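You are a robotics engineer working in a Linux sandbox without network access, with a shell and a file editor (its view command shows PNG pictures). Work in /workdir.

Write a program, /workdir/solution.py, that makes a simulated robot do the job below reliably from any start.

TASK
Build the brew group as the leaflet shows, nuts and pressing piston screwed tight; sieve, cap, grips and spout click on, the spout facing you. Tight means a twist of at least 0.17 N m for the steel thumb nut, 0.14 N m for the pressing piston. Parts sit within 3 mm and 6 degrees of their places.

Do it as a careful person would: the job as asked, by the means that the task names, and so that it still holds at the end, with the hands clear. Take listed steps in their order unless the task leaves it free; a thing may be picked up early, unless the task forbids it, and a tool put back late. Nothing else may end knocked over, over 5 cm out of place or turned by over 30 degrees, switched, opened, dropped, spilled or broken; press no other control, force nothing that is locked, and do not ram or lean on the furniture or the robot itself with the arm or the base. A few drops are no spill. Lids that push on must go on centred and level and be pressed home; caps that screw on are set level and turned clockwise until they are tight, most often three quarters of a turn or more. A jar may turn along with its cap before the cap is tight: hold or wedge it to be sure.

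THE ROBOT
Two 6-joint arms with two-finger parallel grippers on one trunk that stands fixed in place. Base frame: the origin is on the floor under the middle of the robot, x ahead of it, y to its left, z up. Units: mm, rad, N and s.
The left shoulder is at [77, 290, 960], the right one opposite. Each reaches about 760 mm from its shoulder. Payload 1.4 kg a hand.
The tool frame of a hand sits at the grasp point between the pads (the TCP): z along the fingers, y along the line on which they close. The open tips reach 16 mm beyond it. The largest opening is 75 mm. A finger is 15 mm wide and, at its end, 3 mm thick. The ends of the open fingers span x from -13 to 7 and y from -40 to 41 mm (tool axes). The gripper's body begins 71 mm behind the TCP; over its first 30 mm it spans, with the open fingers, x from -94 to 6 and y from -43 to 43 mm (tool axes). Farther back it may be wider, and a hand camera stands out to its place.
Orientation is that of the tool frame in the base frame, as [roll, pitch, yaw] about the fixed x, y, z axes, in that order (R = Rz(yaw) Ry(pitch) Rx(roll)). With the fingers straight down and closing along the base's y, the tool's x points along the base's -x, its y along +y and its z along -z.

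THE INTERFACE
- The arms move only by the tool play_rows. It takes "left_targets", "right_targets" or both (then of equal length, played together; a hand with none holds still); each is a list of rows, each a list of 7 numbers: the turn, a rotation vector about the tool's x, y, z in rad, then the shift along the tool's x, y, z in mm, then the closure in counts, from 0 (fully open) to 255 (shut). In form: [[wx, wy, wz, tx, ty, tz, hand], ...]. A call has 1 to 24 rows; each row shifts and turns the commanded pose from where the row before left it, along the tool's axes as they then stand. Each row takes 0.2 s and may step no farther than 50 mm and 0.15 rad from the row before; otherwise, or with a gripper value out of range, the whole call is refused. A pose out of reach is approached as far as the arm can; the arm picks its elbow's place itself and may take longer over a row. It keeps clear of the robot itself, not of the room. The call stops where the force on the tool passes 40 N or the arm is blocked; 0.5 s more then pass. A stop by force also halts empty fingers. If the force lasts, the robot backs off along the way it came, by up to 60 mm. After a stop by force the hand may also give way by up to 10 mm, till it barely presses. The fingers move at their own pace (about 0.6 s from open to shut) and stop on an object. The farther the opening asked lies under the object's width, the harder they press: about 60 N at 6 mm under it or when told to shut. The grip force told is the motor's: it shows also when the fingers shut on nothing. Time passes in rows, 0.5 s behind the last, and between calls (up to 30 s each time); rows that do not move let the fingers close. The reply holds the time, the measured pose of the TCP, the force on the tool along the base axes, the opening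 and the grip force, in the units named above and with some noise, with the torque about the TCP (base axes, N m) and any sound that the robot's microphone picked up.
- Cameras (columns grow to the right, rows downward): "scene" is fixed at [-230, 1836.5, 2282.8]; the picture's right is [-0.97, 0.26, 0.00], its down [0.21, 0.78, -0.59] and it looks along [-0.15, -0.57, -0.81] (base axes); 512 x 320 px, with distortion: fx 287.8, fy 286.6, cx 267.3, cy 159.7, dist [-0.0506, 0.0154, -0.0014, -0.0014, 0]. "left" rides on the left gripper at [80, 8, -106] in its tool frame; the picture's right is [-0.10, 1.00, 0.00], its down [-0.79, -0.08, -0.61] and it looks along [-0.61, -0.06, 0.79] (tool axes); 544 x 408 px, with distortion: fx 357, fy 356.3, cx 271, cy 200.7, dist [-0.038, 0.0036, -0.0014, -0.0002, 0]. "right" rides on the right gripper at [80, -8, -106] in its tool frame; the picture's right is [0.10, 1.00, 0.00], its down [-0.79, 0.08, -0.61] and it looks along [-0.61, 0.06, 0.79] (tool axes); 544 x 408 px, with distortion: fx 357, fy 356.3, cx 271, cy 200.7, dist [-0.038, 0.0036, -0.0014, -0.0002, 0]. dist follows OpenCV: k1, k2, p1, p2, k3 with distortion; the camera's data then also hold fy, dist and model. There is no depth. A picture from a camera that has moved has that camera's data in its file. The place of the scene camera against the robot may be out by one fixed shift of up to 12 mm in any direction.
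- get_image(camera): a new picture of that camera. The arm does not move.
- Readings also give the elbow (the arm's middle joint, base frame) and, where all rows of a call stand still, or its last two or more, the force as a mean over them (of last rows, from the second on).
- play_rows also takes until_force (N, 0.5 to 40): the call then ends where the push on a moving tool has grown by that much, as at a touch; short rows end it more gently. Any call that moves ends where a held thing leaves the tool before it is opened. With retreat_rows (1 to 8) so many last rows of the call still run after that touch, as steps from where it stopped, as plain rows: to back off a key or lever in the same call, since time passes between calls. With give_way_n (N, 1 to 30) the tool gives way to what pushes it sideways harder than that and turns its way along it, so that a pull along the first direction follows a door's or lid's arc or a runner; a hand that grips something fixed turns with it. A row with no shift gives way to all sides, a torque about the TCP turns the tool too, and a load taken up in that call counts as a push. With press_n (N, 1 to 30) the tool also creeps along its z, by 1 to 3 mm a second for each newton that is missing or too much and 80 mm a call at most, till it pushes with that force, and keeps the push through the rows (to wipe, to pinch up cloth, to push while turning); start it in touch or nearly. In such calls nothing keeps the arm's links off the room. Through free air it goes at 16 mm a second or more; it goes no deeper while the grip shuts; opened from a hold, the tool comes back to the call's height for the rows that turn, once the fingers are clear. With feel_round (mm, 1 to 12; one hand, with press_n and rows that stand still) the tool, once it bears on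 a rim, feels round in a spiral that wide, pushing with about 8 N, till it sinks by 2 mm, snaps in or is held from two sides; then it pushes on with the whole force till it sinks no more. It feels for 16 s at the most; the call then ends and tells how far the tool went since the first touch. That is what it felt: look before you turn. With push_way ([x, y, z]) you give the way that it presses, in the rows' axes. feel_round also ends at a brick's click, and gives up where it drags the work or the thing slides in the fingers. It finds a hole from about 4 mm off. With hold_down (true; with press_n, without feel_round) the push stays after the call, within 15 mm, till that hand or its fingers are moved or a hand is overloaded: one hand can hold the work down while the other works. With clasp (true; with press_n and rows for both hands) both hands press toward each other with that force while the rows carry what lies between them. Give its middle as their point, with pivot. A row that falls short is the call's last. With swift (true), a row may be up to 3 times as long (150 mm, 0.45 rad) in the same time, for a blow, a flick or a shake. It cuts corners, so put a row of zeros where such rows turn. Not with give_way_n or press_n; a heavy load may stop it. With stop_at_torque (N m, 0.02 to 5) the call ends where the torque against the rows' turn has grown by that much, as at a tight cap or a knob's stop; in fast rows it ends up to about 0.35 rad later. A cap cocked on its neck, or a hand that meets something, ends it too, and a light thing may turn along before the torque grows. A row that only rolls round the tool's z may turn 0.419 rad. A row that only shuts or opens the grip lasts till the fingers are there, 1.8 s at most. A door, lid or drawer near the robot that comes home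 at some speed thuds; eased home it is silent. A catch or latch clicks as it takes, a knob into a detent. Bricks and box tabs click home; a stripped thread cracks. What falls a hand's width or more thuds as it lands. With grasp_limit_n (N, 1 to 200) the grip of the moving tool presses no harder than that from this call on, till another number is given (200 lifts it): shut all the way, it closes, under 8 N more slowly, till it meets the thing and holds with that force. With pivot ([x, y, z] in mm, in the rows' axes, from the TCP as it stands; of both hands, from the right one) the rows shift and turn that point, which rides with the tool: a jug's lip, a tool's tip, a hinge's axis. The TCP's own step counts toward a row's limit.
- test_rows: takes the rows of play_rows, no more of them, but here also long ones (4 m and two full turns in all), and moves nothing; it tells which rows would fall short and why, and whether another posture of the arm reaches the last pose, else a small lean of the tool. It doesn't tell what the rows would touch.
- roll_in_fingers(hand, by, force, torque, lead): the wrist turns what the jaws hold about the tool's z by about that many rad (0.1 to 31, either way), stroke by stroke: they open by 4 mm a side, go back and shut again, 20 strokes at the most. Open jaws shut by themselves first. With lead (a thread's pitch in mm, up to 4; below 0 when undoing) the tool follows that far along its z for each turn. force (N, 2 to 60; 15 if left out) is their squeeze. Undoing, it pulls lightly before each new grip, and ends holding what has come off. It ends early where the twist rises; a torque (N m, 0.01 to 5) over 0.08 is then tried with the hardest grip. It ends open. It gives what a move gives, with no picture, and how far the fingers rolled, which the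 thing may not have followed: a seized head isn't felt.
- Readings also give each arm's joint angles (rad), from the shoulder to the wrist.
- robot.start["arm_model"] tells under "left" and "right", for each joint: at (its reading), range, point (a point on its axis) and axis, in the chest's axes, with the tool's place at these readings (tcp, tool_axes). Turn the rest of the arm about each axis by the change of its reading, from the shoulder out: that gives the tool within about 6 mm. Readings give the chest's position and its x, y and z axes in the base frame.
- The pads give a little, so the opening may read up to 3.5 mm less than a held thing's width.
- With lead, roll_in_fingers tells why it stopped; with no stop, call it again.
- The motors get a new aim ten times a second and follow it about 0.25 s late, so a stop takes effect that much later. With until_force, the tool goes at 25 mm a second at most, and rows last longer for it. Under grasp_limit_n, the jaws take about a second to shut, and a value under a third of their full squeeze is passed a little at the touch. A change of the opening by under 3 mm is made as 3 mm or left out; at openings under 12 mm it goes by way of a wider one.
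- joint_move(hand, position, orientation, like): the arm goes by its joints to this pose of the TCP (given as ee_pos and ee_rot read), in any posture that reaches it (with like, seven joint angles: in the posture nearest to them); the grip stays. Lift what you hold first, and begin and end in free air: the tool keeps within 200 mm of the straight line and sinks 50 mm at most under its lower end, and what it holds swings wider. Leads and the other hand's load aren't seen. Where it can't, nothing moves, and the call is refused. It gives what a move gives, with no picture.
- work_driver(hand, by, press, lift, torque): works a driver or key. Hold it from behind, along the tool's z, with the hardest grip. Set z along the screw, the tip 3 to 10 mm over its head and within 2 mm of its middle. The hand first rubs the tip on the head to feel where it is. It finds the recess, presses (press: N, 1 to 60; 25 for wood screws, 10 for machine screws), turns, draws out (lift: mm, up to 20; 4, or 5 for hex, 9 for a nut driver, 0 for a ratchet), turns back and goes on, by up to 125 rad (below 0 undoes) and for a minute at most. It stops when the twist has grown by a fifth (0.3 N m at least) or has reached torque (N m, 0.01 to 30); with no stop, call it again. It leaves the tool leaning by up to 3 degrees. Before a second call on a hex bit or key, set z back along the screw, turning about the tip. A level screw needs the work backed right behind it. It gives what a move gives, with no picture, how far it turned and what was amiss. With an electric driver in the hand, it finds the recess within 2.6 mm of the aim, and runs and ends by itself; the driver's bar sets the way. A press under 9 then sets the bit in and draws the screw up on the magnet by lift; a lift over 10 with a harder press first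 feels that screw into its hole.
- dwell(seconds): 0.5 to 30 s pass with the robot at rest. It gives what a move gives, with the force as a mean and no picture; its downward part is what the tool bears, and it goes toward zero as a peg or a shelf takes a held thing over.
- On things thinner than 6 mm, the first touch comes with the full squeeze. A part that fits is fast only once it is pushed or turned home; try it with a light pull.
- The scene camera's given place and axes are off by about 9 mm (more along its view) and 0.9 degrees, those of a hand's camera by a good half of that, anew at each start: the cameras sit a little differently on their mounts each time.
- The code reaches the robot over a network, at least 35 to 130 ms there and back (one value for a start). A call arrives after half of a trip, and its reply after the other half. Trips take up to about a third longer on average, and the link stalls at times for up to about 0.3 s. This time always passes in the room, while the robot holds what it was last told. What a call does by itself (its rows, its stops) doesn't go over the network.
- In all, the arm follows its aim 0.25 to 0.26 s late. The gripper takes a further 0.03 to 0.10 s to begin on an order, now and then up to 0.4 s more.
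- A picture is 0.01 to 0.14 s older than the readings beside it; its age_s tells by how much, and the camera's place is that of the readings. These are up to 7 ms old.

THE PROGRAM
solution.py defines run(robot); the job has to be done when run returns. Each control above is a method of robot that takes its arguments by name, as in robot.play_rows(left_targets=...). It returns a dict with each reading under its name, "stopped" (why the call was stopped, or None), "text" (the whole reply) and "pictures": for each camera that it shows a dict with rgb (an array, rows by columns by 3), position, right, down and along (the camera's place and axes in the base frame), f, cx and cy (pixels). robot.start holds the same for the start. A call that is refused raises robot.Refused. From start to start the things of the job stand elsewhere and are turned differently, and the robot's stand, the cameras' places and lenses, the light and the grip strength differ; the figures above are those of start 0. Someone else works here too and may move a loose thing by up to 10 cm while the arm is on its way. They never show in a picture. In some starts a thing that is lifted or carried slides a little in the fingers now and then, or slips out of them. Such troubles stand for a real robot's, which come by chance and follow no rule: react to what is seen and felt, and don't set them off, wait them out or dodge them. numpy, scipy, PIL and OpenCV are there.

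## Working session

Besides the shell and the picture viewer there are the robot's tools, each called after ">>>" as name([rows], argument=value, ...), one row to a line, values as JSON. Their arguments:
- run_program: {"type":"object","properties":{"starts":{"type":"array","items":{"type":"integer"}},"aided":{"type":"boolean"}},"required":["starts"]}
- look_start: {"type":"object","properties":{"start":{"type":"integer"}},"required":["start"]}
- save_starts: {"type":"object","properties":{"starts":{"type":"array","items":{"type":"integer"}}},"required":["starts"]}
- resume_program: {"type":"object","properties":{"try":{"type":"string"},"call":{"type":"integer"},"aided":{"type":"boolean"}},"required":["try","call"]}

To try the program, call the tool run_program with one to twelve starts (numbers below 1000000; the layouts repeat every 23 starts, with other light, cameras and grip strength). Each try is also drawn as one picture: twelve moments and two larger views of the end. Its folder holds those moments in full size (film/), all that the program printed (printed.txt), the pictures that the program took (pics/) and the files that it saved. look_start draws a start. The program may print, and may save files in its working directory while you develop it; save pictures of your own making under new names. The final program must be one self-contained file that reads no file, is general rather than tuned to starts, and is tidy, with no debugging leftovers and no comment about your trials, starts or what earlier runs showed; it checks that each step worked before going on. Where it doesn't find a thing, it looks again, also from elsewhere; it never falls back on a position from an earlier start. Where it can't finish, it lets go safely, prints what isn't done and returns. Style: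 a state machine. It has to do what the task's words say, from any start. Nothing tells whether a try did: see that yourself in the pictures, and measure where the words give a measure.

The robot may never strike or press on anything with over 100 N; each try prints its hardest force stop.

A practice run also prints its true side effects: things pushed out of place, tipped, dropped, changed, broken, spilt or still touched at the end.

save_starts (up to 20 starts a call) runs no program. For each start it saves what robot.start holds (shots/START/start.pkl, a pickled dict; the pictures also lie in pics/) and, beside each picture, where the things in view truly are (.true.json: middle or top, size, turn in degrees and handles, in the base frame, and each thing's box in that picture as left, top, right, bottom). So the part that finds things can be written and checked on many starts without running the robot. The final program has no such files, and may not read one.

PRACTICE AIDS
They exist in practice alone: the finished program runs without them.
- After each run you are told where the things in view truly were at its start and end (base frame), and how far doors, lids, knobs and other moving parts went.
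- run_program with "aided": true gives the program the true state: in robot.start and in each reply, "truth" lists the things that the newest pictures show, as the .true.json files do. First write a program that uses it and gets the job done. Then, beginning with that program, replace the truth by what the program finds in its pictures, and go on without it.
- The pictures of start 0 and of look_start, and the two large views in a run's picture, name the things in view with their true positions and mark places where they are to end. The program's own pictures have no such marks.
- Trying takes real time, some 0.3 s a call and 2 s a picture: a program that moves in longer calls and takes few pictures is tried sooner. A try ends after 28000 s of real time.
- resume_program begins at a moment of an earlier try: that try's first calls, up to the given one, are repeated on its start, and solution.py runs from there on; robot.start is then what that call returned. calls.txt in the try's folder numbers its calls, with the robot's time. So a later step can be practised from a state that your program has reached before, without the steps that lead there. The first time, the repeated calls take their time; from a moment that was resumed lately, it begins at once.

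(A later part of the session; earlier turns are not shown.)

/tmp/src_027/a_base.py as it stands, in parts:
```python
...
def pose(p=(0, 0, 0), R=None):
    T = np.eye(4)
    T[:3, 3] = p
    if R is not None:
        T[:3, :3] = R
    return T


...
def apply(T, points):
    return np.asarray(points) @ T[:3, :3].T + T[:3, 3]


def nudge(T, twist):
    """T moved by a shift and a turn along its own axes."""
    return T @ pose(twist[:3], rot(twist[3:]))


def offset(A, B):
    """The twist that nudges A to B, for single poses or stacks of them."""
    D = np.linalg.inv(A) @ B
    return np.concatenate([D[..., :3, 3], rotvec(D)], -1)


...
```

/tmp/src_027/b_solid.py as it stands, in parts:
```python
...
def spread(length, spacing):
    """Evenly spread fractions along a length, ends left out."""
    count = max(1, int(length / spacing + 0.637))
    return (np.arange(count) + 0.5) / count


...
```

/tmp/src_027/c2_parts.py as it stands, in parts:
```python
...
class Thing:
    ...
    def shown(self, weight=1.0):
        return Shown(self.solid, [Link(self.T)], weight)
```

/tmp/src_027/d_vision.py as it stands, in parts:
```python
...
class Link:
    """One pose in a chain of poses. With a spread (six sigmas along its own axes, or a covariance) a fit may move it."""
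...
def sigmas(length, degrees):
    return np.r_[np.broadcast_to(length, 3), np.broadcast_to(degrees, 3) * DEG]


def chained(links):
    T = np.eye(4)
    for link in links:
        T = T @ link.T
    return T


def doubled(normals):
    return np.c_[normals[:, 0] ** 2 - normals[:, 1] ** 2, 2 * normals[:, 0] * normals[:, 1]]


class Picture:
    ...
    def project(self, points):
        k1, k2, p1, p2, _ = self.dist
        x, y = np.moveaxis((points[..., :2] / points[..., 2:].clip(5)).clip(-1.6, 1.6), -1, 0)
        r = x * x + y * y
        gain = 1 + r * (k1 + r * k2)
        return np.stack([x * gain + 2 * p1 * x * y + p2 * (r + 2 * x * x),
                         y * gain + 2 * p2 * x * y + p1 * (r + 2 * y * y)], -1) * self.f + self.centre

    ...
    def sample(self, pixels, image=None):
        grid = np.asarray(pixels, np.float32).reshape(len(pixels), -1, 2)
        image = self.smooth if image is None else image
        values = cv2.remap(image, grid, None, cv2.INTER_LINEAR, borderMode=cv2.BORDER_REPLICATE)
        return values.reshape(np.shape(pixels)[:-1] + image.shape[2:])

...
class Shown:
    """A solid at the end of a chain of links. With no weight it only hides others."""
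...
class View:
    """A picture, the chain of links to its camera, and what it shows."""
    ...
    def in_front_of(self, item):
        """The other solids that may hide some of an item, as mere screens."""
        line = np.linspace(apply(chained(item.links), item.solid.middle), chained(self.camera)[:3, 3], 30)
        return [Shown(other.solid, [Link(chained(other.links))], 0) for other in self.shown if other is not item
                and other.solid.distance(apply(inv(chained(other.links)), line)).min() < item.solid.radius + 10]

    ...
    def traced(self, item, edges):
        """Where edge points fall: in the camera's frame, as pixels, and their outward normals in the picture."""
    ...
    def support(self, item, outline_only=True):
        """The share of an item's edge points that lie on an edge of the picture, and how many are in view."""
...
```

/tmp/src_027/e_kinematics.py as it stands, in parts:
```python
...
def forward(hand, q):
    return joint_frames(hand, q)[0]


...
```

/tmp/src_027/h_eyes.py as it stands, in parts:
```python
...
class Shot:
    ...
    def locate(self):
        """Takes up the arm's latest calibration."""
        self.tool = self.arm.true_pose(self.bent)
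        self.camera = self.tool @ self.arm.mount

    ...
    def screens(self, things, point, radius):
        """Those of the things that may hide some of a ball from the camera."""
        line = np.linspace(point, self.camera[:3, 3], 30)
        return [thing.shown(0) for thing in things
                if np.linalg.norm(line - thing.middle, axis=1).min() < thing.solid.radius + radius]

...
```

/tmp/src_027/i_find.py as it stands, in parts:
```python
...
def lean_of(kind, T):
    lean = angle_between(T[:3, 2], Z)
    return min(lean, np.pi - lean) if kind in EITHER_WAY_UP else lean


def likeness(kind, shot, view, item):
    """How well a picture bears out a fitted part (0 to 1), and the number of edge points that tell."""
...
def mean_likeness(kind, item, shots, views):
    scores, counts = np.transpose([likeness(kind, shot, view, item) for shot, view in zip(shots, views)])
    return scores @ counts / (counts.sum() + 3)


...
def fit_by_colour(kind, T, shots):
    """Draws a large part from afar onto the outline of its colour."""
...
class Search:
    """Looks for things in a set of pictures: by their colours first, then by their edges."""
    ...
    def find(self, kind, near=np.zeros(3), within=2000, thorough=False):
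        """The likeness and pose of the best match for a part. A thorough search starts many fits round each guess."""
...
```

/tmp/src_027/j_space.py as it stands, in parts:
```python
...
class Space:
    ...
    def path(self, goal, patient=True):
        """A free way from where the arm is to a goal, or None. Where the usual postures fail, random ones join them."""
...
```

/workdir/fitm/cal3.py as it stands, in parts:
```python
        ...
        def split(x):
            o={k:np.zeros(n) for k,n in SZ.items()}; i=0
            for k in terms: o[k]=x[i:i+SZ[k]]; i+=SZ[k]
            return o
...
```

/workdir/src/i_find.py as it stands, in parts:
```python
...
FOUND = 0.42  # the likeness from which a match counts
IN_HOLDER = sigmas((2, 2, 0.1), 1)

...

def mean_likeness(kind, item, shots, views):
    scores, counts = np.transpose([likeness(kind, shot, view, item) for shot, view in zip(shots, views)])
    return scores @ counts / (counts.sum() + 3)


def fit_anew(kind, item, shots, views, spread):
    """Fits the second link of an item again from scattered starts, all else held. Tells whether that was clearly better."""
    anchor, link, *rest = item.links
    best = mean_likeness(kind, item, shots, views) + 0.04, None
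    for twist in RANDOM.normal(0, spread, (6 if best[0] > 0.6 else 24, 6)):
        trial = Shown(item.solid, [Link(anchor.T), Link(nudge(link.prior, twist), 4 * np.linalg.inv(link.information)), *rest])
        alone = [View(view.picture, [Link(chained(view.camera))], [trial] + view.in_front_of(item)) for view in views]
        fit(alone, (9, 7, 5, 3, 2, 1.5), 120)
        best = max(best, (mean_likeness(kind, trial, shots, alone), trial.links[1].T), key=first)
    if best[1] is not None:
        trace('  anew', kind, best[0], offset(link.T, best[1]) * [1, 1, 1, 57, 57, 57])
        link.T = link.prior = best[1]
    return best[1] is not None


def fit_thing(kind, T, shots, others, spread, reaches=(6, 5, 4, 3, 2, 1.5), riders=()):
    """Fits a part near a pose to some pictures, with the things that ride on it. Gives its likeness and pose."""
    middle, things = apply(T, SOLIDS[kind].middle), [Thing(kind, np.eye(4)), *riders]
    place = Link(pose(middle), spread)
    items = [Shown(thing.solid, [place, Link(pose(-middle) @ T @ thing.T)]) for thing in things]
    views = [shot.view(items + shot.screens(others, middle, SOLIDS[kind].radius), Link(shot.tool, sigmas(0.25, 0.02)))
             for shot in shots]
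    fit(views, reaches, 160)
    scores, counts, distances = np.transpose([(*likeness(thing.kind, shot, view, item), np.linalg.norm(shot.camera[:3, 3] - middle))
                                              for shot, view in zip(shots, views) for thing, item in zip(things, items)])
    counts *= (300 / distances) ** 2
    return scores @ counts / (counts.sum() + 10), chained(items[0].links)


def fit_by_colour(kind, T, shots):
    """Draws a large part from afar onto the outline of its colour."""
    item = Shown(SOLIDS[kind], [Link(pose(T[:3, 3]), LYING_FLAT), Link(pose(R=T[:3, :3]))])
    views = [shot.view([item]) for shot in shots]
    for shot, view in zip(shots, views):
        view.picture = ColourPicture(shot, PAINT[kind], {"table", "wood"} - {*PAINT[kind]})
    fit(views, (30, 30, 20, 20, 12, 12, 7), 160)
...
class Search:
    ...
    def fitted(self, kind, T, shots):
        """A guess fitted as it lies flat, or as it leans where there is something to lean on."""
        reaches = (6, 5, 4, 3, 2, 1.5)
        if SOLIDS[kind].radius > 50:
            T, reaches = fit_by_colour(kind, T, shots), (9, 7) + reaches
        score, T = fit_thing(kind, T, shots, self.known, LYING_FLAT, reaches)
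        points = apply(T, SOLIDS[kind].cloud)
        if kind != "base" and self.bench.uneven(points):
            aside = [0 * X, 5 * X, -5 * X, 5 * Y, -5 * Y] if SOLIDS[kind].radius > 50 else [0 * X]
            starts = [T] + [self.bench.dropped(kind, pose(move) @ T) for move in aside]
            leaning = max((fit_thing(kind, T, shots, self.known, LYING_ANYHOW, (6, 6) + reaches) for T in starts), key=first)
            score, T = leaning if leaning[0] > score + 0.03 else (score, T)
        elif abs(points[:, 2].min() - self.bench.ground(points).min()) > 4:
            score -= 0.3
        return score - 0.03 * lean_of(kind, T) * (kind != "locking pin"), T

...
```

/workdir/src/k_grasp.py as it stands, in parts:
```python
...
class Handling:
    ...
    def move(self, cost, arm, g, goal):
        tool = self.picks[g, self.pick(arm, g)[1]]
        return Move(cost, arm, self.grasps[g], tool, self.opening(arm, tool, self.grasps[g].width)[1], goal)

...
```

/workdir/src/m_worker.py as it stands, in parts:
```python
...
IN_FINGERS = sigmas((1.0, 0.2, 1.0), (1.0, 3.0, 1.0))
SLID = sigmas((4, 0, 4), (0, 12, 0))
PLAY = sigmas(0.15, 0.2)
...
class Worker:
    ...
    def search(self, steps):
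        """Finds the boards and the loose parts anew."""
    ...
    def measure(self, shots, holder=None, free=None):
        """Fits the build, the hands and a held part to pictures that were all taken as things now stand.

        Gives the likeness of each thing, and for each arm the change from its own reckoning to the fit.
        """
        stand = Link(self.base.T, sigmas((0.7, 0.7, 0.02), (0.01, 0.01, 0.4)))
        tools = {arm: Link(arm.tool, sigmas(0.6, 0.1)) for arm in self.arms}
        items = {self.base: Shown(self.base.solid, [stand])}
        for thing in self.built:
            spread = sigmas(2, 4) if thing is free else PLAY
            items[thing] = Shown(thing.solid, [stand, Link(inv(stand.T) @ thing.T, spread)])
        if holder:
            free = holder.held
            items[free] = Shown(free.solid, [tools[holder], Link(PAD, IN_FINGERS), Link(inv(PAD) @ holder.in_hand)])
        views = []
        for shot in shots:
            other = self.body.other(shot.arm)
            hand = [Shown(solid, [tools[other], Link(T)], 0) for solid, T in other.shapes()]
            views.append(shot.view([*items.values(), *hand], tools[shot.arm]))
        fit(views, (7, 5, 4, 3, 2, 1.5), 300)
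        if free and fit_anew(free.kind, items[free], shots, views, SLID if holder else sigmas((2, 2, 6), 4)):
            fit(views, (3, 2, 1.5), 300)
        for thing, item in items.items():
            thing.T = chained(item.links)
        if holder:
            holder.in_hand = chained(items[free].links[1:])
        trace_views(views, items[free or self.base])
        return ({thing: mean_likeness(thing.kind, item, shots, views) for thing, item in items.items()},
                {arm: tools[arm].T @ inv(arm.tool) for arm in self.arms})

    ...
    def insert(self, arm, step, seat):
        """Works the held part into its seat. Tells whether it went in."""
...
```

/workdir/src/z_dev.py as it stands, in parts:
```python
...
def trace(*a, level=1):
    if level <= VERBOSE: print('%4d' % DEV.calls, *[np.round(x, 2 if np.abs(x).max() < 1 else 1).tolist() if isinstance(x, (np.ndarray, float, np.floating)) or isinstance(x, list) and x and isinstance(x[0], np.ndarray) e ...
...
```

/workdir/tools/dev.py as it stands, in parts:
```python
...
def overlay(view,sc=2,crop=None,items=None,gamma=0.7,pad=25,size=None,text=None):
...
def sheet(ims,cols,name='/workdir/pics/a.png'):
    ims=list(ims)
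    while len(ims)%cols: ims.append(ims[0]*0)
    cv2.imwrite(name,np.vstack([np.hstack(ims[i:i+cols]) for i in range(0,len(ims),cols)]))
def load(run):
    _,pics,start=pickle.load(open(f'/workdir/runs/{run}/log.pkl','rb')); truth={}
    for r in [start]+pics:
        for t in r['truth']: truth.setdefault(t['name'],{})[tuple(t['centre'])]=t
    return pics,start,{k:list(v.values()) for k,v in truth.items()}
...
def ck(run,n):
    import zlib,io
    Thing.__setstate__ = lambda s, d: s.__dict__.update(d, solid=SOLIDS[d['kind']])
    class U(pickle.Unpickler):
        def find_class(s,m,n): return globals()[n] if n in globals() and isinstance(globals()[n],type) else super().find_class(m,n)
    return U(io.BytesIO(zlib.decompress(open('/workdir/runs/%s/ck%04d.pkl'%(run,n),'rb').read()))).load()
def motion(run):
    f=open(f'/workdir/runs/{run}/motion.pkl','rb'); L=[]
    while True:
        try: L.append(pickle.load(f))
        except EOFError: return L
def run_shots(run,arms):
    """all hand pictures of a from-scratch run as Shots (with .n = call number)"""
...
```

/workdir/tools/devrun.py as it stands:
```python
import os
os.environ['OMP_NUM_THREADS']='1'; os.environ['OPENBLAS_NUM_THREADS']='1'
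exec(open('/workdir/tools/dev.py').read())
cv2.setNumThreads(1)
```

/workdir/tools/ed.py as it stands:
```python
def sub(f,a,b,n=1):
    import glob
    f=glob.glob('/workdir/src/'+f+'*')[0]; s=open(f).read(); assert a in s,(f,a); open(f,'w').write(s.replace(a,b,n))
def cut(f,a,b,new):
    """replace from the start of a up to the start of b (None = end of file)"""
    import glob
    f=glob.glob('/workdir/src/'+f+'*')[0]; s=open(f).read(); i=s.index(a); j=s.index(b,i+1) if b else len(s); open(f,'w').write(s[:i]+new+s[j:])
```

```bash
cd /workdir; cat src/d_vision.py; sed -n '/^class Shot/,/^def /p' src/h_eyes.py; sed -n '/^def palette\|^def colour_classes\|^def classif/,/^def /p' src/h_eyes.py; grep -n "^def \|^class " src/h_eyes.py
```

```text
# ---------------------------------------------------------------- fitting solids to pictures

class Link:
    """One pose in a chain of poses. With a spread (six sigmas along its own axes, or a covariance) a fit may move it."""

    def __init__(self, T, spread=None):
        self.T, self.prior, self.information = T.copy(), T.copy(), None
        if spread is not None:
            spread = np.asarray(spread, float)
            self.information = np.diag(spread ** -2) if spread.ndim == 1 else np.linalg.inv(spread)
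        self.covariance = None


def sigmas(length, degrees):
    return np.r_[np.broadcast_to(length, 3), np.broadcast_to(degrees, 3) * DEG]


def chained(links):
    T = np.eye(4)
    for link in links:
        T = T @ link.T
    return T


def doubled(normals):
    return np.c_[normals[:, 0] ** 2 - normals[:, 1] ** 2, 2 * normals[:, 0] * normals[:, 1]]


class Picture:
    """A camera's picture with its lens."""

    def __init__(self, data):
        self.rgb = np.ascontiguousarray(data["rgb"])
        self.height, self.width = self.rgb.shape[:2]
        self.f = np.array([data["f"], data.get("fy", data["f"])])
        self.centre = np.array([data["cx"], data["cy"]])
        self.dist = np.array(data.get("dist", np.zeros(5)), float)
        self.smooth = cv2.GaussianBlur(self.rgb.astype(np.float32), (0, 0), 0.6)
        self.fields = {}

    def project(self, points):
        k1, k2, p1, p2, _ = self.dist
        x, y = np.moveaxis((points[..., :2] / points[..., 2:].clip(5)).clip(-1.6, 1.6), -1, 0)
        r = x * x + y * y
        gain = 1 + r * (k1 + r * k2)
        return np.stack([x * gain + 2 * p1 * x * y + p2 * (r + 2 * x * x),
                         y * gain + 2 * p2 * x * y + p1 * (r + 2 * y * y)], -1) * self.f + self.centre

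    def rays(self, pixels):
        rays = np.c_[(np.reshape(pixels, (-1, 2)) - self.centre) / self.f, np.ones(np.size(pixels) // 2)]
        for _ in range(3):
            rays[:, :2] += (np.reshape(pixels, (-1, 2)) - self.project(100 * rays)) / self.f
        return rays

    def inside(self, pixels, margin=3):
        return ((pixels > margin) & (pixels < [self.width - 1 - margin, self.height - 1 - margin])).all(-1)

    def sample(self, pixels, image=None):
        grid = np.asarray(pixels, np.float32).reshape(len(pixels), -1, 2)
        image = self.smooth if image is None else image
        values = cv2.remap(image, grid, None, cv2.INTER_LINEAR, borderMode=cv2.BORDER_REPLICATE)
        return values.reshape(np.shape(pixels)[:-1] + image.shape[2:])

    def field(self, blur):
        """Edge strength as a vector at twice the edge's angle, so that crossing edges cancel."""
        if not self.fields:
            gx, gy = cv2.Sobel(self.smooth, -1, 1, 0) / 8, cv2.Sobel(self.smooth, -1, 0, 1) / 8
            mean = np.full((1, 3), 1 / 3)
            xx, yy, xy, level = [cv2.transform(a, mean) for a in (gx * gx, gy * gy, gx * gy, self.smooth)]
            peak = cv2.dilate(xx + yy, np.ones((3, 3))) + (1.5 + 0.025 * level) ** 2
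            self.fields[0] = np.dstack([xx - yy, 2 * xy]) / peak[..., None]
        if blur not in self.fields:
            self.fields[blur] = cv2.GaussianBlur(self.fields[0], (0, 0), blur)
        return self.fields[blur]

    def nearest_edges(self, pixels, normals, reach):
        """For each pixel, how far along its normal the likeliest edge lies, and how clear that edge is (0 to 1)."""
        steps = np.arange(-reach - 1.5, reach + 1.6, 0.5)
        line = pixels[:, None] + steps[:, None] * normals[:, None]
        aside = (normals[:, ::-1] * [1, -1])[:, None]
        left, middle, right = [self.sample(line + s * aside) for s in (-1, 0, 1)]
        profile = (left + middle + right) / 3
        across = ((profile[:, 2:] - profile[:, :-2]) ** 2).mean(2)
        lengthwise = ((left - right)[:, 1:-1] ** 2).mean(2) / 4
        slope = np.sqrt(across)
        noise = (1.2 + 0.02 * profile[:, 1:-1].mean(2)) ** 2
        clear = (across / (across + 5 * lengthwise + noise))[:, 1:-1]
        before, here, after = slope[:, :-2], slope[:, 1:-1], slope[:, 2:]
        steps = steps[2:-2]
        worth = ((here >= before) & (here > after)) * clear * np.sqrt(here) * np.exp(-(steps / reach) ** 2)
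        best = (np.arange(len(pixels)), worth.argmax(1))
        fine = 0.25 * (before - after)[best] / ((before - 2 * here + after)[best] - 1e-6)
        return steps[best[1]] + fine.clip(-0.5, 0.5), clear[best] * (worth[best] > 0)


class Shown:
    """A solid at the end of a chain of links. With no weight it only hides others."""

    def __init__(self, solid, links, weight=1.0):
        self.solid, self.links, self.weight = solid, links, weight


class View:
    """A picture, the chain of links to its camera, and what it shows."""

    def __init__(self, picture, camera, shown=()):
        self.picture, self.camera, self.shown = picture, camera, list(shown)

    def hidden(self, points, but=None):
        """Which points (base frame) lie behind one of the shown solids."""
        eye, hidden = chained(self.camera)[:3, 3], np.zeros(len(points), bool)
        for other in self.shown:
            if other is not but:
                back = inv(chained(other.links))
                hidden |= other.solid.hides(apply(back, points), apply(back, eye))
        return hidden

    def in_front_of(self, item):
        """The other solids that may hide some of an item, as mere screens."""
        line = np.linspace(apply(chained(item.links), item.solid.middle), chained(self.camera)[:3, 3], 30)
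        return [Shown(other.solid, [Link(chained(other.links))], 0) for other in self.shown if other is not item
                and other.solid.distance(apply(inv(chained(other.links)), line)).min() < item.solid.radius + 10]

    def edges(self, item, most=500):
        """The edge points of an item that this view sees, in the item's frame."""
        T = chained(item.links)
        to_camera = inv(chained(self.camera)) @ T
        edges = item.solid.edges(inv(to_camera)[:3, 3])
        ahead = apply(to_camera, edges[0])
        keep = np.flatnonzero((ahead[:, 2] > 20) & self.picture.inside(self.picture.project(ahead)))
        keep = keep[~self.hidden(apply(T, edges[0][keep] + 0.3 * edges[2][keep]), item)]
        if len(keep) > most:
            keep = keep[np.linspace(0, len(keep) - 1, most).astype(int)]
        return [column[keep] for column in edges]

    def traced(self, item, edges):
        """Where edge points fall: in the camera's frame, as pixels, and their outward normals in the picture."""
        to_camera = inv(chained(self.camera)) @ chained(item.links)
        points = apply(to_camera, edges[0])
        pixels = self.picture.project(points)
        along, out = [self.picture.project(points + 0.05 * way @ to_camera[:3, :3].T) - pixels for way in edges[1:3]]
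        normals = unit(along[:, ::-1] * [1, -1])
        return points, pixels, normals * np.where((normals * out).sum(1) < 0, -1, 1)[:, None]

    def best_shift(self, pixels, normals, reach, step=1):
        """The shift of a set of edge pixels that lays it best on the picture's edges, and its score."""
        span = np.arange(-(reach // step), reach // step + 1) * step
        shifts = np.stack(np.meshgrid(span, span), -1).reshape(-1, 2)
        field = self.picture.sample(shifts[:, None] + pixels, self.picture.field(0.8 * step))
        scores = field.reshape(len(shifts), -1) @ doubled(normals).ravel() / len(pixels)
        return shifts[scores.argmax()], float(scores.max())

    def support(self, item, outline_only=True):
        """The share of an item's edge points that lie on an edge of the picture, and how many are in view."""
        edges = self.edges(item)
        if outline_only:
            edges = [column[edges[3]] for column in edges]
        if len(edges[0]) < 5:
            return 0.0, 0
        _, pixels, normals = self.traced(item, edges)
        miss, clear = self.picture.nearest_edges(pixels, normals, 2)
        return float(np.mean(clear * np.exp(-(miss / 1.2) ** 2))), len(miss)


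def chain_columns(links, points, pulls):
    """For each movable link of a chain, how its twist moves the points along their pulls."""
    T = np.eye(4)
    for link in links:
        T = T @ link.T
        if link.information is not None:
            yield link, np.c_[pulls @ T[:3, :3], np.cross(points - T[:3, 3], pulls) @ T[:3, :3]]


def fit(views, reaches=(5, 3, 2, 1.5), most=400):
    """Moves the movable links until the edges of the shown solids lie on those of the pictures."""
    pairs = [(view, item) for view in views for item in view.shown if item.weight]
    links = {id(link): link for view, item in pairs for link in view.camera + item.links
             if link.information is not None}
    slots = {key: slice(6 * k, 6 * k + 6) for k, key in enumerate(links)}
    size, edges = 6 * len(links), {}
    for round_, reach in enumerate(reaches):
        rows, misses, weights = [np.zeros((0, size))], [[]], [[]]
        for k, (view, item) in enumerate(pairs):
            if round_ % 2 == 0:
                edges[k] = view.edges(item, most)
            if len(edges[k][0]) < 5:
                continue
            points, pixels, normals = view.traced(item, edges[k])
            miss, clear = view.picture.nearest_edges(pixels, normals, reach)
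            flat = normals * view.picture.f / points[:, 2:]
            camera = chained(view.camera)
            pulls = np.c_[flat, -(flat * points[:, :2]).sum(1) / points[:, 2]] @ camera[:3, :3].T
            J = np.zeros((len(miss), size))
            for sign, chain in ((1, item.links), (-1, view.camera)):
                for link, columns in chain_columns(chain, apply(camera, points), pulls):
                    J[:, slots[id(link)]] += sign * columns
            rows.append(J)
            misses.append(miss)
            weights.append(item.weight * clear ** 2 * np.where(edges[k][3], 1.0, 0.6))
        J, miss, weight = np.concatenate(rows), np.concatenate(misses), np.concatenate(weights)
        prior, pull = np.zeros((size, size)), np.zeros(size)
        for key, link in links.items():
            prior[slots[key], slots[key]] = link.information
            pull[slots[key]] = link.information @ offset(link.T, link.prior)
        step = np.zeros(size)
        for scale in (0.6, 0.4, 0.3):
            weighted = J.T * (weight / (1 + ((miss - J @ step) / (scale * reach)) ** 2))
            normal = weighted @ J + prior
            step = np.linalg.solve(normal, weighted @ miss + pull)
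        for key, link in links.items():
            link.T = nudge(link.T, step[slots[key]])
    covariance = np.linalg.inv(normal)
    for key, link in links.items():
        link.covariance = covariance[slots[key], slots[key]]


class Shot:
    """A picture with the state of the arm that took it."""

    def __init__(self, picture, arm):
        self.picture, self.arm, self.bent, self.width = picture, arm, arm.bent, arm.width
        self.locate()

    def locate(self):
        """Takes up the arm's latest calibration."""
        self.tool = self.arm.true_pose(self.bent)
        self.camera = self.tool @ self.arm.mount

    def view(self, shown, tool=None):
        tool = tool or Link(self.tool)
        fingers = [Shown(solid, [tool, Link(T)], 0) for solid, T in self.arm.shapes(self.width)[:3]]
        return View(self.picture, [tool, Link(self.arm.mount)], [*shown, *fingers])

    def screens(self, things, point, radius):
        """Those of the things that may hide some of a ball from the camera."""
        line = np.linspace(point, self.camera[:3, 3], 30)
        return [thing.shown(0) for thing in things
                if np.linalg.norm(line - thing.middle, axis=1).min() < thing.solid.radius + radius]

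    def free(self):
        """One where the hand does not cover the picture, else zero."""
        free = np.ones((self.picture.height, self.picture.width), np.uint8)
        for solid, T in self.arm.shapes(self.width)[:3]:
            for piece in solid.pieces:
                if isinstance(piece, Hull):
                    pixels = self.picture.project(apply(inv(self.arm.mount) @ T, piece.corners))
                    cv2.fillConvexPoly(free, cv2.convexHull(pixels.round().astype(np.int32)), 0)
        return cv2.erode(free, np.ones((7, 7)), borderValue=0)

    def palette(self):
        odds = np.tensordot(np.float32(list(COLOURS.values())), colour_terms(self.picture, self.arm.tint), 1)
        odds = np.exp((odds - odds.max(0)).clip(-20))
        return dict(zip(COLOURS, (odds * (255 / odds.sum(0))).astype(np.uint8) * self.free))

    def colours(self, *names):
        """For each pixel, how likely it has one of these colours."""
        return sum(self.palette[name] for name in names) / np.float32(255)

    def colours_at(self, pixels, names):
        return sum(self.picture.sample(pixels, self.palette[name]) / 255 for name in names)

    def pixels(self, points):
        return self.picture.project(apply(inv(self.camera).astype(np.float32), np.float32(points)))

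    def floor_points(self, step):
        """Where the rays of a coarse grid of pixels meet the level of the table."""
        pixels = np.stack(np.meshgrid(*[np.arange(step / 2 - 0.5, size, step) for size in self.free.shape[::-1]]), -1)
        rays, eye = self.picture.rays(pixels) @ self.camera[:3, :3].T, self.camera[:3, 3]
        return (eye + rays * (TABLE - eye[2]) / rays[:, 2:].clip(None, -0.01)).reshape(*pixels.shape[:2], 3)

    def uncovered(self, things):
        """One where neither the hand nor one of the things covers the picture."""
        free = self.free.copy()
        for thing in things:
            pixels = self.pixels(apply(thing.T, thing.solid.cloud))
            columns, rows = pixels[self.picture.inside(pixels)].round().astype(int).T
            if len(rows):
                dots = np.ones_like(free)
                dots[rows, columns] = 0
                free &= cv2.erode(dots, None, iterations=1 + int(750 / np.linalg.norm(self.camera[:3, 3] - thing.middle)))
        return free

    def at(self, points, image):
        """What an image of this shot holds at points of the room; its rim stands for all that is out of view."""
        return self.picture.sample(self.pixels(points), image)


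class ColourPicture:
    """A picture in which the only edges are those from some colours, inside, to others, outside."""

    def __init__(self, shot, inside, outside):
        self.picture, self.masks = shot.picture, np.dstack([shot.colours(*inside), shot.colours(*outside)])

    def __getattr__(self, name):
        return getattr(self.picture, name)

    def nearest_edges(self, pixels, normals, reach):
        steps = np.arange(-reach - 6, reach + 7)
        masks = cv2.blur(self.sample(pixels[:, None] + steps[:, None] * normals[:, None], self.masks), (13, 1))
        worth = masks[:, :-12, 0] * masks[:, 12:, 1]
        return steps[6 + worth.argmax(1)], (2 * worth.max(1) - 0.7).clip(0, 1)


def fit_mount(arm, shots):
18:def colour_features(picture):
23:def colour_terms(picture, tint):
30:def table_tint(pictures):
40:class Shot:
113:class ColourPicture:
129:def fit_mount(arm, shots):
157:def colour_plan(shots, name):
163:def rough_boards(shots):
175:class Sighting:
190:def calibrate(arms, sightings):
```

```bash
cd /workdir; for s in 6 10 11 12 13 14 15 17 18 19; do echo -n "$s: "; awk '$1<75 && /found/' runs/028_start$s/out.txt | python3 -c "
import sys,re
import numpy as np
for l in sys.stdin:
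    m=re.match(r'\s*(\d+)\s+found (.*?) ([0-9.]+) \[.*lean (\d+) off (\[.*?\]).*tilt (\d+)',l)
    if not m:
        if 'NONE' in l: print(l.strip()[:40],end='; ')
        continue
    o=np.array(eval(m[5]))
    if float(m[3])<0.42 or np.linalg.norm(o)>5: print(m[1],m[2],m[3],'L'+m[4]+'/'+m[6],o.round().astype(int),end='; ')
print()"; done; sed -n '/^def run_shots/,/^def offline/p' tools/dev.py | tail -n +9 | cut -c1-250
```

```text
6: 
10: 66 thumb nut 0.35 L66/0 [103 -61  -3]; 66   found cap NONE; 
11: 68 pressing piston 0.39 L0/0 [3 0 0]; 
12: 71 pressing piston 0.24 L0/0 [ 5 -3  0]; 
13: 68 grip 0.58 L0/0 [253  66   0]; 
14: 
15: 
17: 
18: 
19: 42 sieve 0.78 L1/0 [5 2 1]; 71 pressing piston 0.41 L0/0 [ 0 -2  0]; 71 thumb nut 0.23 L46/0 [ 1 -3  4]; 71 cap 0.29 L126/85 [ 4  3 -2]; 
            a.note({h+'_joint angles':[-s*q1[0],q1[1],0,q1[2],q1[3],s*q1[4]+np.pi/2,s*q1[5]],h+'_ee_pos':forward(h,q1)[:3,3],h+'_gripper_width':L[k][10] if len(L[k])>10 else 14},list(aims)); k+=1
        h=f.split('_')[-1][:-4]; d=json.load(open(f[:-3]+'json')); d['rgb']=cv2.imread(f)[...,::-1]
        s=Shot(Picture(d),A[h]); s.q,s.slack,s.aim=A[h].q,A[h].slack,A[h].aim; s.arm=arms[HANDS.index(h)]; s.n=n; s.locate(); shots.append(s)
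    return shots
def offline_worker(run):
```

```bash
cd /workdir; cat > tools/events.py <<'E'
exec(open('/workdir/tools/devrun.py').read())
import re
trace_views=lambda *a:None; true_in=lambda *a:''
def lines(run): return [(int(l.split()[0]),l) for l in open(f'/workdir/runs/{run}/out.txt') if re.match(r'\s*\d+ ',l)]
@functools.lru_cache(1)
def all_shots(run):
    class R: start=pickle.load(open('/workdir/shots/0/start.pkl','rb'))
    return run_shots(run,Worker(R).arms)
def shots_for(run,w,lo,hi):
    import copy; out=[]
    for s in all_shots(run):
        if lo<s.n<=hi:
            s=copy.copy(s); s.picture=copy.copy(s.picture); s.picture.fields={}; s.arm=w.body.arms[s.arm.hand]; s.locate(); out.append(s)
    return out
def measure_events(run):
    """first measure of each present / check visit: (n, state, job, shots, true middle on the base, true tilt)"""
    st=None
    for n,l in lines(run):
        m=re.match(r'\s*\d+ == (\w+)',l)
        if m: st,n0=m[1],n; continue
        m=re.search(r'(scores|misfit).* true (\[.*?\]) tilt (\d+)',l)
        if m and st in('present','check'):
            j=ck(run,n0); S=shots_for(run,j.worker,n0,n)[-2:]
            for s in S: s.arm.q,s.arm.slack,s.arm.width=s.q,s.slack,s.width
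            if j.state==st: yield n,st,j,S,np.array(eval(m[2])),int(m[3])
            st=None
def find_events(run):
    """inspections: (n, job, thing, shots, true middle, true tilt)"""
    st=None
    for n,l in lines(run):
        m=re.match(r'\s*\d+ == (\w+)',l)
        if m: st,n0=m[1],n; continue
        m=re.match(r'\s*\d+\s+found (.*?) [0-9.]+ (\[.*?\]).*off (\[.*?\]).*tilt (\d+)',l)
        if m and st in('fetch','clear_way'):
            j=ck(run,n0); c=(np.array(eval(m[2]))-eval(m[3])); th=min((t for t in j.worker.loose if t.kind==m[1]),key=lambda t:np.linalg.norm(t.middle-c))
            yield n,j,th,shots_for(run,j.worker,n0,n)[-4:],c,int(m[4]); st=None
E
cat > /tmp/t.py <<'E'
exec(open('/workdir/tools/events.py').read())
VERBOSE=0
orig=fit_anew
def edge(item,views):
    s=np.array([v.support(item,False) for v in views]); return s[:,0]@s[:,1]/s[:,1].sum()
for run in sys.argv[1:]:
  for n,st,j,S,c,tilt in measure_events(run):
    w=j.worker; th=j.thing; rec=[]
    def note(kind,item,shots,views):
        T=chained(item.links); B=chained(views[0].shown[0].links); e=apply(inv(B)@T,item.solid.middle)-c+[0,0,1]
        rec.append((np.linalg.norm(e),f'{mean_likeness(kind,item,shots,views):.2f}/{edge(item,views):.2f} e{np.linalg.norm(e):.1f} t{lean_of(kind,T)/DEG:.0f}'))
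    def fit_anew(kind,item,shots,views,spread):
        note(kind,item,shots,views); r=orig(kind,item,shots,views,spread)
        if r: note(kind,item,shots,views)
        return r
    w.measure(S,j.move.arm) if st=='present' else w.measure(S,free=th)
    if len(rec)>1 or rec[-1][0]>1.8 or 'nut' in th.kind: print(run[9:],n,st[0],th.kind[-6:],'T%d'%tilt,' -> '.join(r[1] for r in rec),flush=True)
E
(python3 /tmp/t.py 028_start6 028_start10 > /tmp/a.txt 2>&1 & python3 /tmp/t.py 028_start12 028_start14 > /tmp/b.txt 2>&1; wait); cat /tmp/a.txt /tmp/b.txt
```

```text
6 349 c sieve T0 0.32/0.44 e1.4 t5 -> 0.44/0.55 e0.4 t2
6 390 p spring T1 0.54/0.65 e1.9 t0
6 405 c spring T0 0.46/0.55 e2.1 t1
6 417 p spring T0 0.40/0.51 e2.7 t1
6 437 c spring T0 0.57/0.56 e1.8 t1
6 537 p mb nut T0 0.40/0.51 e1.6 t1
6 546 c mb nut T0 0.38/0.52 e0.6 t2
6 628 p mb nut T0 0.46/0.58 e2.0 t1
6 645 c mb nut T0 0.54/0.56 e1.0 t0
6 711 c mb nut T0 0.59/0.50 e4.4 t7
10 260 c n ring T14 0.18/0.36 e4.8 t1 -> 0.50/0.57 e0.6 t13
10 279 c n ring T0 0.42/0.49 e1.9 t8
10 558 p mb nut T0 0.28/0.55 e1.1 t1
10 569 c mb nut T0 0.33/0.56 e0.6 t0
10 658 p mb nut T0 0.08/0.42 e1.5 t2
10 718 p mb nut T33 0.06/0.20 e10.9 t1 -> 0.24/0.26 e15.3 t6
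10 751 p mb nut T41 0.03/0.22 e8.1 t10 -> 0.23/0.21 e6.2 t8
10 770 c mb nut T0 0.44/0.57 e0.8 t2
12 566 p mb nut T1 0.34/0.57 e1.6 t1
12 600 p mb nut T1 0.27/0.50 e1.5 t2
12 614 c mb nut T0 0.50/0.58 e1.5 t1
12 702 p mb nut T2 0.11/0.54 e1.1 t2 -> 0.22/0.31 e5.7 t8
12 731 p mb nut T0 0.12/0.49 e1.7 t1 -> 0.20/0.23 e12.4 t2
12 748 c mb nut T0 0.53/0.60 e1.2 t1
14 504 c  plate T2 0.31/0.37 e5.3 t1 -> 0.58/0.59 e0.8 t2
14 534 p mb nut T1 0.27/0.61 e0.3 t1
14 542 c mb nut T0 0.37/0.62 e0.6 t0
14 661 p mb nut T0 0.21/0.49 e0.6 t0
14 684 c mb nut T0 0.43/0.56 e0.8 t1
```

```bash
cd /workdir; cat > /tmp/e.py <<'E'
import sys; sys.path.insert(0,'/workdir/tools')
from ed import *
cut('i_','def mean_likeness','def fit_thing','''def mean_likeness(kind, item, shots, views):
    """The likeness of a part at the build, where bright metal mirrors too much for its colour to tell."""
    scores, counts = np.transpose([view.support(item, False) if "light" in PAINT[kind] else likeness(kind, shot, view, item)
                                   for shot, view in zip(shots, views)])
    return scores @ counts / (counts.sum() + 3)


def best_move(item, views, moves):
    """Of some small moves of an item, the one that lays it best on the edges of the pictures; and its score."""
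    middle, scores, count = apply(chained(item.links), item.solid.middle), np.zeros(len(moves)), 10
    for view in views:
        edges = view.edges(item, 90)
        if len(edges[0]) > 5:
            _, pixels, normals = view.traced(item, edges)
            places = view.picture.project(apply(inv(chained(view.camera)), middle + np.r_[moves, [0 * Z]]))
            field = view.picture.sample((places[:-1] - places[-1])[:, None] + pixels, view.picture.field(1.2))
            scores, count = scores + field.reshape(len(moves), -1) @ doubled(normals).ravel(), count + len(pixels)
    return scores.max() / count, moves[scores.argmax()]


def fit_anew(kind, item, shots, views, spread):
    """Fits the second link of an item again from the best of many starts, all else held. Tells whether that was clearly better."""
    anchor, link, *rest = item.links
    trial = Shown(item.solid, [Link(anchor.T), link, *rest])
    alone = [View(view.picture, [Link(chained(view.camera))], [trial] + view.in_front_of(item)) for view in views]
    best, starts = (mean_likeness(kind, item, shots, views) + 0.04, None), []
    for twist in RANDOM.uniform(-2, 2, (8 if best[0] > 0.55 else 40, 6)) * spread * [0, 0, 0, 1, 1, 1]:
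        trial.links[1] = Link(nudge(link.prior, twist * RANDOM.choice([0.3, 1])))
        score, move = best_move(trial, alone, (RANDOM.uniform(-2, 2, (500, 3)) * spread[:3]) @ (anchor.T @ link.prior)[:3, :3].T)
        starts.append((score, pose(move @ anchor.T[:3, :3]) @ trial.links[1].T))
    for _, T in heapq.nlargest(2 + len(starts) // 10, starts, first):
        trial.links[1] = Link(T, 4 * np.linalg.inv(link.information))
        fit(alone, (5, 4, 3, 2, 1.5), 120)
        best = max(best, (mean_likeness(kind, trial, shots, alone), trial.links[1].T), key=first)
    if best[1] is not None:
        trace('  anew', kind, best[0], offset(link.T, best[1]) * [1, 1, 1, 57, 57, 57])
        link.T = link.prior = best[1]
    return best[1] is not None


''')
sub('m_','SLID = sigmas((4, 0, 4), (0, 12, 0))','SLID = sigmas((5, 0, 5), (0, 20, 0))')
sub('m_','sigmas((2, 2, 6), 4)','sigmas((2, 2, 6), 7)')
sub('i_','''            T, reaches = fit_by_colour(kind, T, shots), (9, 7) + reaches
''','''            T, reaches = fit_by_colour(kind, T, shots), (9, 7) + reaches
        else:
            thing = Thing(kind, T)
            views = [shot.view(shot.screens(self.known, thing.middle, thing.solid.radius)) for shot in shots]
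            T, reaches = pose(best_move(thing.shown(), views, NEARBY)[1]) @ T, reaches[1:]
''')
sub('i_','''IN_HOLDER = ''','''NEARBY = np.array([(x, y, 0) for x in range(-8, 9) for y in range(-8, 9) if np.hypot(x, y) < 8.5])
IN_HOLDER = ''')
E
python3 /tmp/e.py; cat > /tmp/f.py <<'E'
exec(open('/workdir/tools/events.py').read())
VERBOSE=0
for run in sys.argv[1:]:
  o=[]
  for n,j,th,S,c,tilt in find_events(run):
    w=j.worker; t0=time.time(); sc,T=Search(w.bench,S,[t for t in w.bench.things if t is not th]).find(th.kind,th.middle,60)
    e=99 if T is None else np.linalg.norm(Thing(th.kind,T).middle-c)
    o.append(f'{n} {th.kind[-4:]} {sc:.2f}'+(f' e{e:.1f} L{0 if T is None else lean_of(th.kind,T)/DEG:.0f}/{tilt}' if sc<.45 or e>4 else ''))
  print(run[9:],'; '.join(o),flush=True)
E
(python3 /tmp/t.py 028_start6 028_start10 028_start12 028_start17 028_start18| grep -e '->' > /tmp/a.txt 2>&1 & python3 /tmp/f.py 028_start{6,10,11,12,13,14,15,17,18,19} > /tmp/b.txt 2>&1; wait); cat /tmp/a.txt /tmp/b.txt
```

```text
6 349 c sieve T0 0.44/0.44 e1.4 t5 -> 0.55/0.56 e0.4 t1
10 260 c n ring T14 0.18/0.36 e4.8 t1 -> 0.48/0.53 e0.5 t14
10 718 p mb nut T33 0.20/0.20 e10.9 t1 -> 0.48/0.48 e0.1 t32
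10 751 p mb nut T41 0.22/0.22 e8.1 t10 -> 0.44/0.45 e1.5 t41
12 297 c n ring T0 0.40/0.50 e0.5 t2 -> 0.55/0.60 e1.2 t1
12 368 p spring T0 0.44/0.44 e1.0 t3 -> 0.48/0.49 e2.7 t1
17 246 c n ring T15 0.23/0.44 e6.2 t8 -> 0.41/0.55 e1.2 t15
17 263 c n ring T21 0.11/0.34 e5.2 t6 -> 0.63/0.55 e2.1 t22
17 271 c n ring T21 0.18/0.40 e4.3 t10 -> 0.65/0.61 e0.8 t21
18 261 c n ring T18 0.28/0.43 e6.3 t2 -> 0.43/0.47 e1.4 t16
18 275 c n ring T18 0.50/0.49 e3.0 t12 -> 0.61/0.58 e0.5 t18
6 116 ston 0.58; 144  pin 0.49 e41.6 L90/0; 168  pin 0.74; 353 nder 0.65; 495 late 0.62; 524  nut 0.67; 614  nut 0.69; 730 ston 0.58; 799 nger 0.83; 814 nger 0.78
10 70  pin 0.67; 122 ston 0.64; 159  pin 0.72; 326 nder 0.64; 484 late 0.69; 512  nut 0.22 e7.1 L90/0; 538  nut 0.46; 642  nut 0.00 e99.0 L0/0; 838 ston 0.54
11 72 ston 0.68; 87 grip 0.43 e1.3 L90/27; 107 grip 0.48; 133 grip 0.34 e3.1 L90/90
12 75 ston 0.63; 95 grip 0.53; 147 ston 0.59; 181  pin 0.69; 198  pin 0.78; 326 nder 0.68; 410 ring 0.76; 504 late 0.63 e4.7 L0/0; 553  nut 0.47; 686  nut 0.43 e3.4 L0/0; 720  nut 0.57; 854 ston 0.54
13 72 late 0.62; 93 late 0.62; 142 ston 0.66; 191  pin 0.77
14 120 ston 0.53; 162  pin 0.67; 306 nder 0.67; 473 late 0.59; 520  nut 0.64; 615  nut 0.37 e2.9 L0/0; 644  nut 0.49; 755 ston 0.54; 817 nger 0.75; 853 cap 0.76
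15 74 grip 0.71; 153 ston 0.66; 187  pin 0.74; 202  pin 0.74
17 71 ston 0.60; 98 ston 0.47; 115 ston 0.54; 149  pin 0.65
18 70 nger 0.70; 120 ston 0.61; 158  pin 0.51 e5.1 L90/0; 176  pin 0.74
19 75 nder 0.51; 91 grip 0.57; 153 ston 0.61; 183  pin 0.76
```

```bash
cd /workdir; cat > /tmp/g.py <<'E'
exec(open('/workdir/tools/events.py').read())
VERBOSE=0; ims=[]
for a in sys.argv[1:]:
  run,ns=a.split(':')
  for n,j,th,S,c,tilt in find_events('028_start'+run):
    if str(n) not in ns.split(','): continue
    w=j.worker; sc,T=Search(w.bench,S,[t for t in w.bench.things if t is not th]).find(th.kind,th.middle,60)
    it=Thing(th.kind,th.T if T is None else T).shown(); ims+=[overlay(s.view([it]),crop=it,pad=40,size=330,text=f'{run} {n} {sc:.2f}') for s in S[:2]]
    print(run,n,'prior err',(th.middle-c).round(1),lean_of(th.kind,th.T)/DEG)
sheet(ims,4)
E
python3 /tmp/g.py 6:144 10:512,642 11:87,133 18:158
```

```text
6 144 prior err [ 0.   3.3 -0.6] 89.99751592764137
10 512 prior err [-50.8   1.4   0.7] 0.00569528895112026
10 642 prior err [154.4 -61.2  -2.7] 65.56989353449362
11 87 prior err [2.3 0.4 0.1] 26.399239341217335
11 133 prior err [3.8 1.9 0.1] 89.99564063511755
18 158 prior err [1.6 1.2 0.6] 89.74417766754947
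```

View /workdir/pics/a.png

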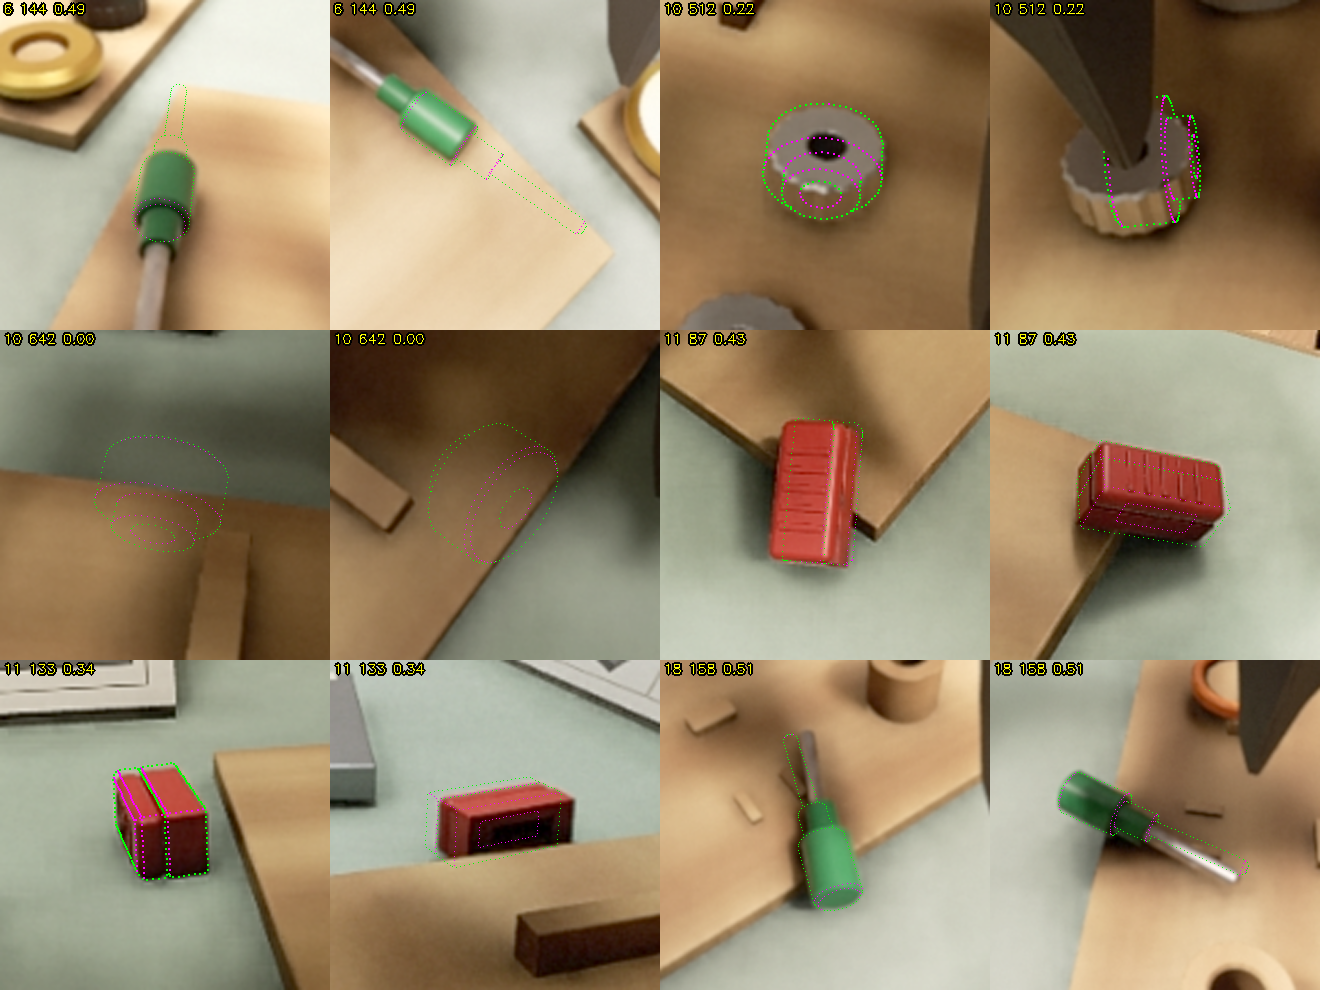

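```bash
cd /workdir; cat > /tmp/t.py <<'E'
exec(open('/workdir/tools/devrun.py').read())
for run,ns in (('17',(264,)),('18',(267,)),('19',(311,312,319,320)),('13',range(238,243)),('10',range(647,652)),('14',range(626,632))):
  for m in motion('028_start'+run):
    if m[0] in ns: print(run,m[0],m[1][0],m[7][-3:-1],'q',m[5].round(2),'aim-q',((m[4][-1]-m[5])*1000).round().astype(int),'dq',((m[5]-m[2])*1000).round().astype(int),forward(m[1],m[5])[:3,3].round())
E
python3 /tmp/t.py | sed 's/  */ /g'
```

```text
17 264 l ['travel', 'follow'] q [-0.52 0.42 1.64 1.11 -0.2 -1.51] aim-q [ -3 20 19 -50 -14 -6] dq [ 45 -161 117 83 -324 -2628] [379. 128. 895.]
18 267 r ['travel', 'follow'] q [-0.52 0.18 1.59 1.38 0.04 0.24] aim-q [-6 5 -9 5 -9 9] dq [-1251 426 -443 393 -45 273] [ 295. -440. 988.]
19 311 l ['travel', 'follow'] q [-0.74 0.86 0.95 1.58 -0.01 -1.12] aim-q [ 23 -14 -4 -214 52 -81] dq [ 87 -52 71 148 -192 -2962] [378. 63. 903.]
19 312 l ['travel', 'follow'] q [-0.69 0.83 0.99 1.65 0.02 -1.9 ] aim-q [ -2 3 -24 -306 -9 -61] dq [ 50 -26 34 78 30 -778] [400. 80. 904.]
19 319 l ['travel', 'follow'] q [-0.74 0.86 0.97 1.56 -0. -1.12] aim-q [ 23 -12 -12 -196 46 -83] dq [ 87 -50 71 138 -183 -2960] [380. 63. 900.]
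19 320 l ['travel', 'follow'] q [-0.69 0.84 0.99 1.65 0.02 -1.89] aim-q [ -1 0 -23 -305 -6 -66] dq [ 49 -20 22 97 21 -775] [399. 79. 902.]
13 238 l ['line', 'follow'] q [ 0.17 0.68 1.71 0.83 -0.01 0.15] aim-q [ -6 15 14 -15 -10 -3] dq [ -6 57 27 -87 -4 -2] [391. 349. 790.]
13 239 l ['line', 'follow'] q [ 0.17 0.71 1.73 0.78 -0.01 0.16] aim-q [ -6 22 6 -9 -10 8] dq [ 0 26 21 -53 0 6] [390. 349. 776.]
13 240 l ['close_on', 'settle'] q [ 0.17 0.71 1.73 0.78 -0.01 0.16] aim-q [-1 19 -1 -1 -1 0] dq [ 1 2 -1 2 1 0] [390. 349. 775.]
13 241 l ['close_on', 'settle'] q [ 0.17 0.71 1.73 0.79 -0.01 0.16] aim-q [ 0 -3 -1 -14 -13 0] dq [ 0 0 0 5 -5 0] [389. 348. 776.]
13 242 l ['close_on', 'settle'] q [ 0.17 0.71 1.73 0.78 -0.02 0.16] aim-q [ -2 -3 -2 -17 -9 0] dq [ 2 0 0 -2 -4 0] [389. 348. 776.]
10 647 r ['line', 'follow'] q [ 0.16 0.93 1.28 0.91 0.02 -0.09] aim-q [ 11 8 19 -12 13 -8] dq [ 7 49 41 -81 3 -4] [ 480. -224. 780.]
10 648 r ['line', 'follow'] q [ 0.16 0.95 1.29 0.87 0.02 -0.09] aim-q [ 11 7 25 -17 13 10] dq [ 0 27 9 -37 0 4] [ 480. -224. 766.]
10 649 r ['close_on', 'settle'] q [ 0.16 0.95 1.29 0.87 0.03 -0.09] aim-q [ 5 17 -2 -6 -6 0] dq [-5 0 0 -2 11 0] [ 481. -224. 766.]
10 650 r ['close_on', 'settle'] q [ 0.15 0.96 1.29 0.87 0.05 -0.09] aim-q [ 5 13 -2 -8 -7 0] dq [-5 4 0 3 21 0] [ 479. -223. 765.]
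10 651 r ['close_on', 'settle'] q [ 0.15 0.95 1.29 0.87 0.05 -0.09] aim-q [ 4 19 -1 1 0 0] dq [-4 -5 0 -1 0 0] [ 481. -224. 767.]
14 626 r ['line', 'follow'] q [ 0.13 1.13 0.91 1.12 -0.01 -0.57] aim-q [ 9 17 -11 0 9 8] dq [ 6 32 71 -87 2 5] [ 517. -218. 777.]
14 627 r ['take', 'correct'] q [ 0.13 1.13 0.89 1.13 -0.01 -0.58] aim-q [ 10 -3 -15 8 0 -10] dq [ 0 -1 -15 3 0 -2] [ 520. -217. 781.]
14 628 r ['line', 'follow'] q [ 0.13 1.15 0.92 1.08 -0.01 -0.58] aim-q [ 9 17 3 -5 -10 -8] dq [ 0 22 23 -41 -3 -5] [ 520. -217. 765.]
14 629 r ['close_on', 'settle'] q [ 0.13 1.14 0.93 1.08 -0. -0.58] aim-q [ 1 22 -11 -10 -9 0] dq [-1 -9 9 -2 7 0] [ 519. -216. 767.]
14 630 r ['close_on', 'settle'] q [ 0.13 1.14 0.93 1.06 -0. -0.58] aim-q [ 1 -3 -7 -2 -6 0] dq [ -1 -1 5 -19 0 0] [ 522. -216. 765.]
14 631 r ['close_on', 'settle'] q [ 0.13 1.13 0.94 1.06 -0. -0.58] aim-q [ 3 25 -13 7 -2 -2] dq [-3 -9 11 -7 2 2] [ 523. -218. 767.]
```

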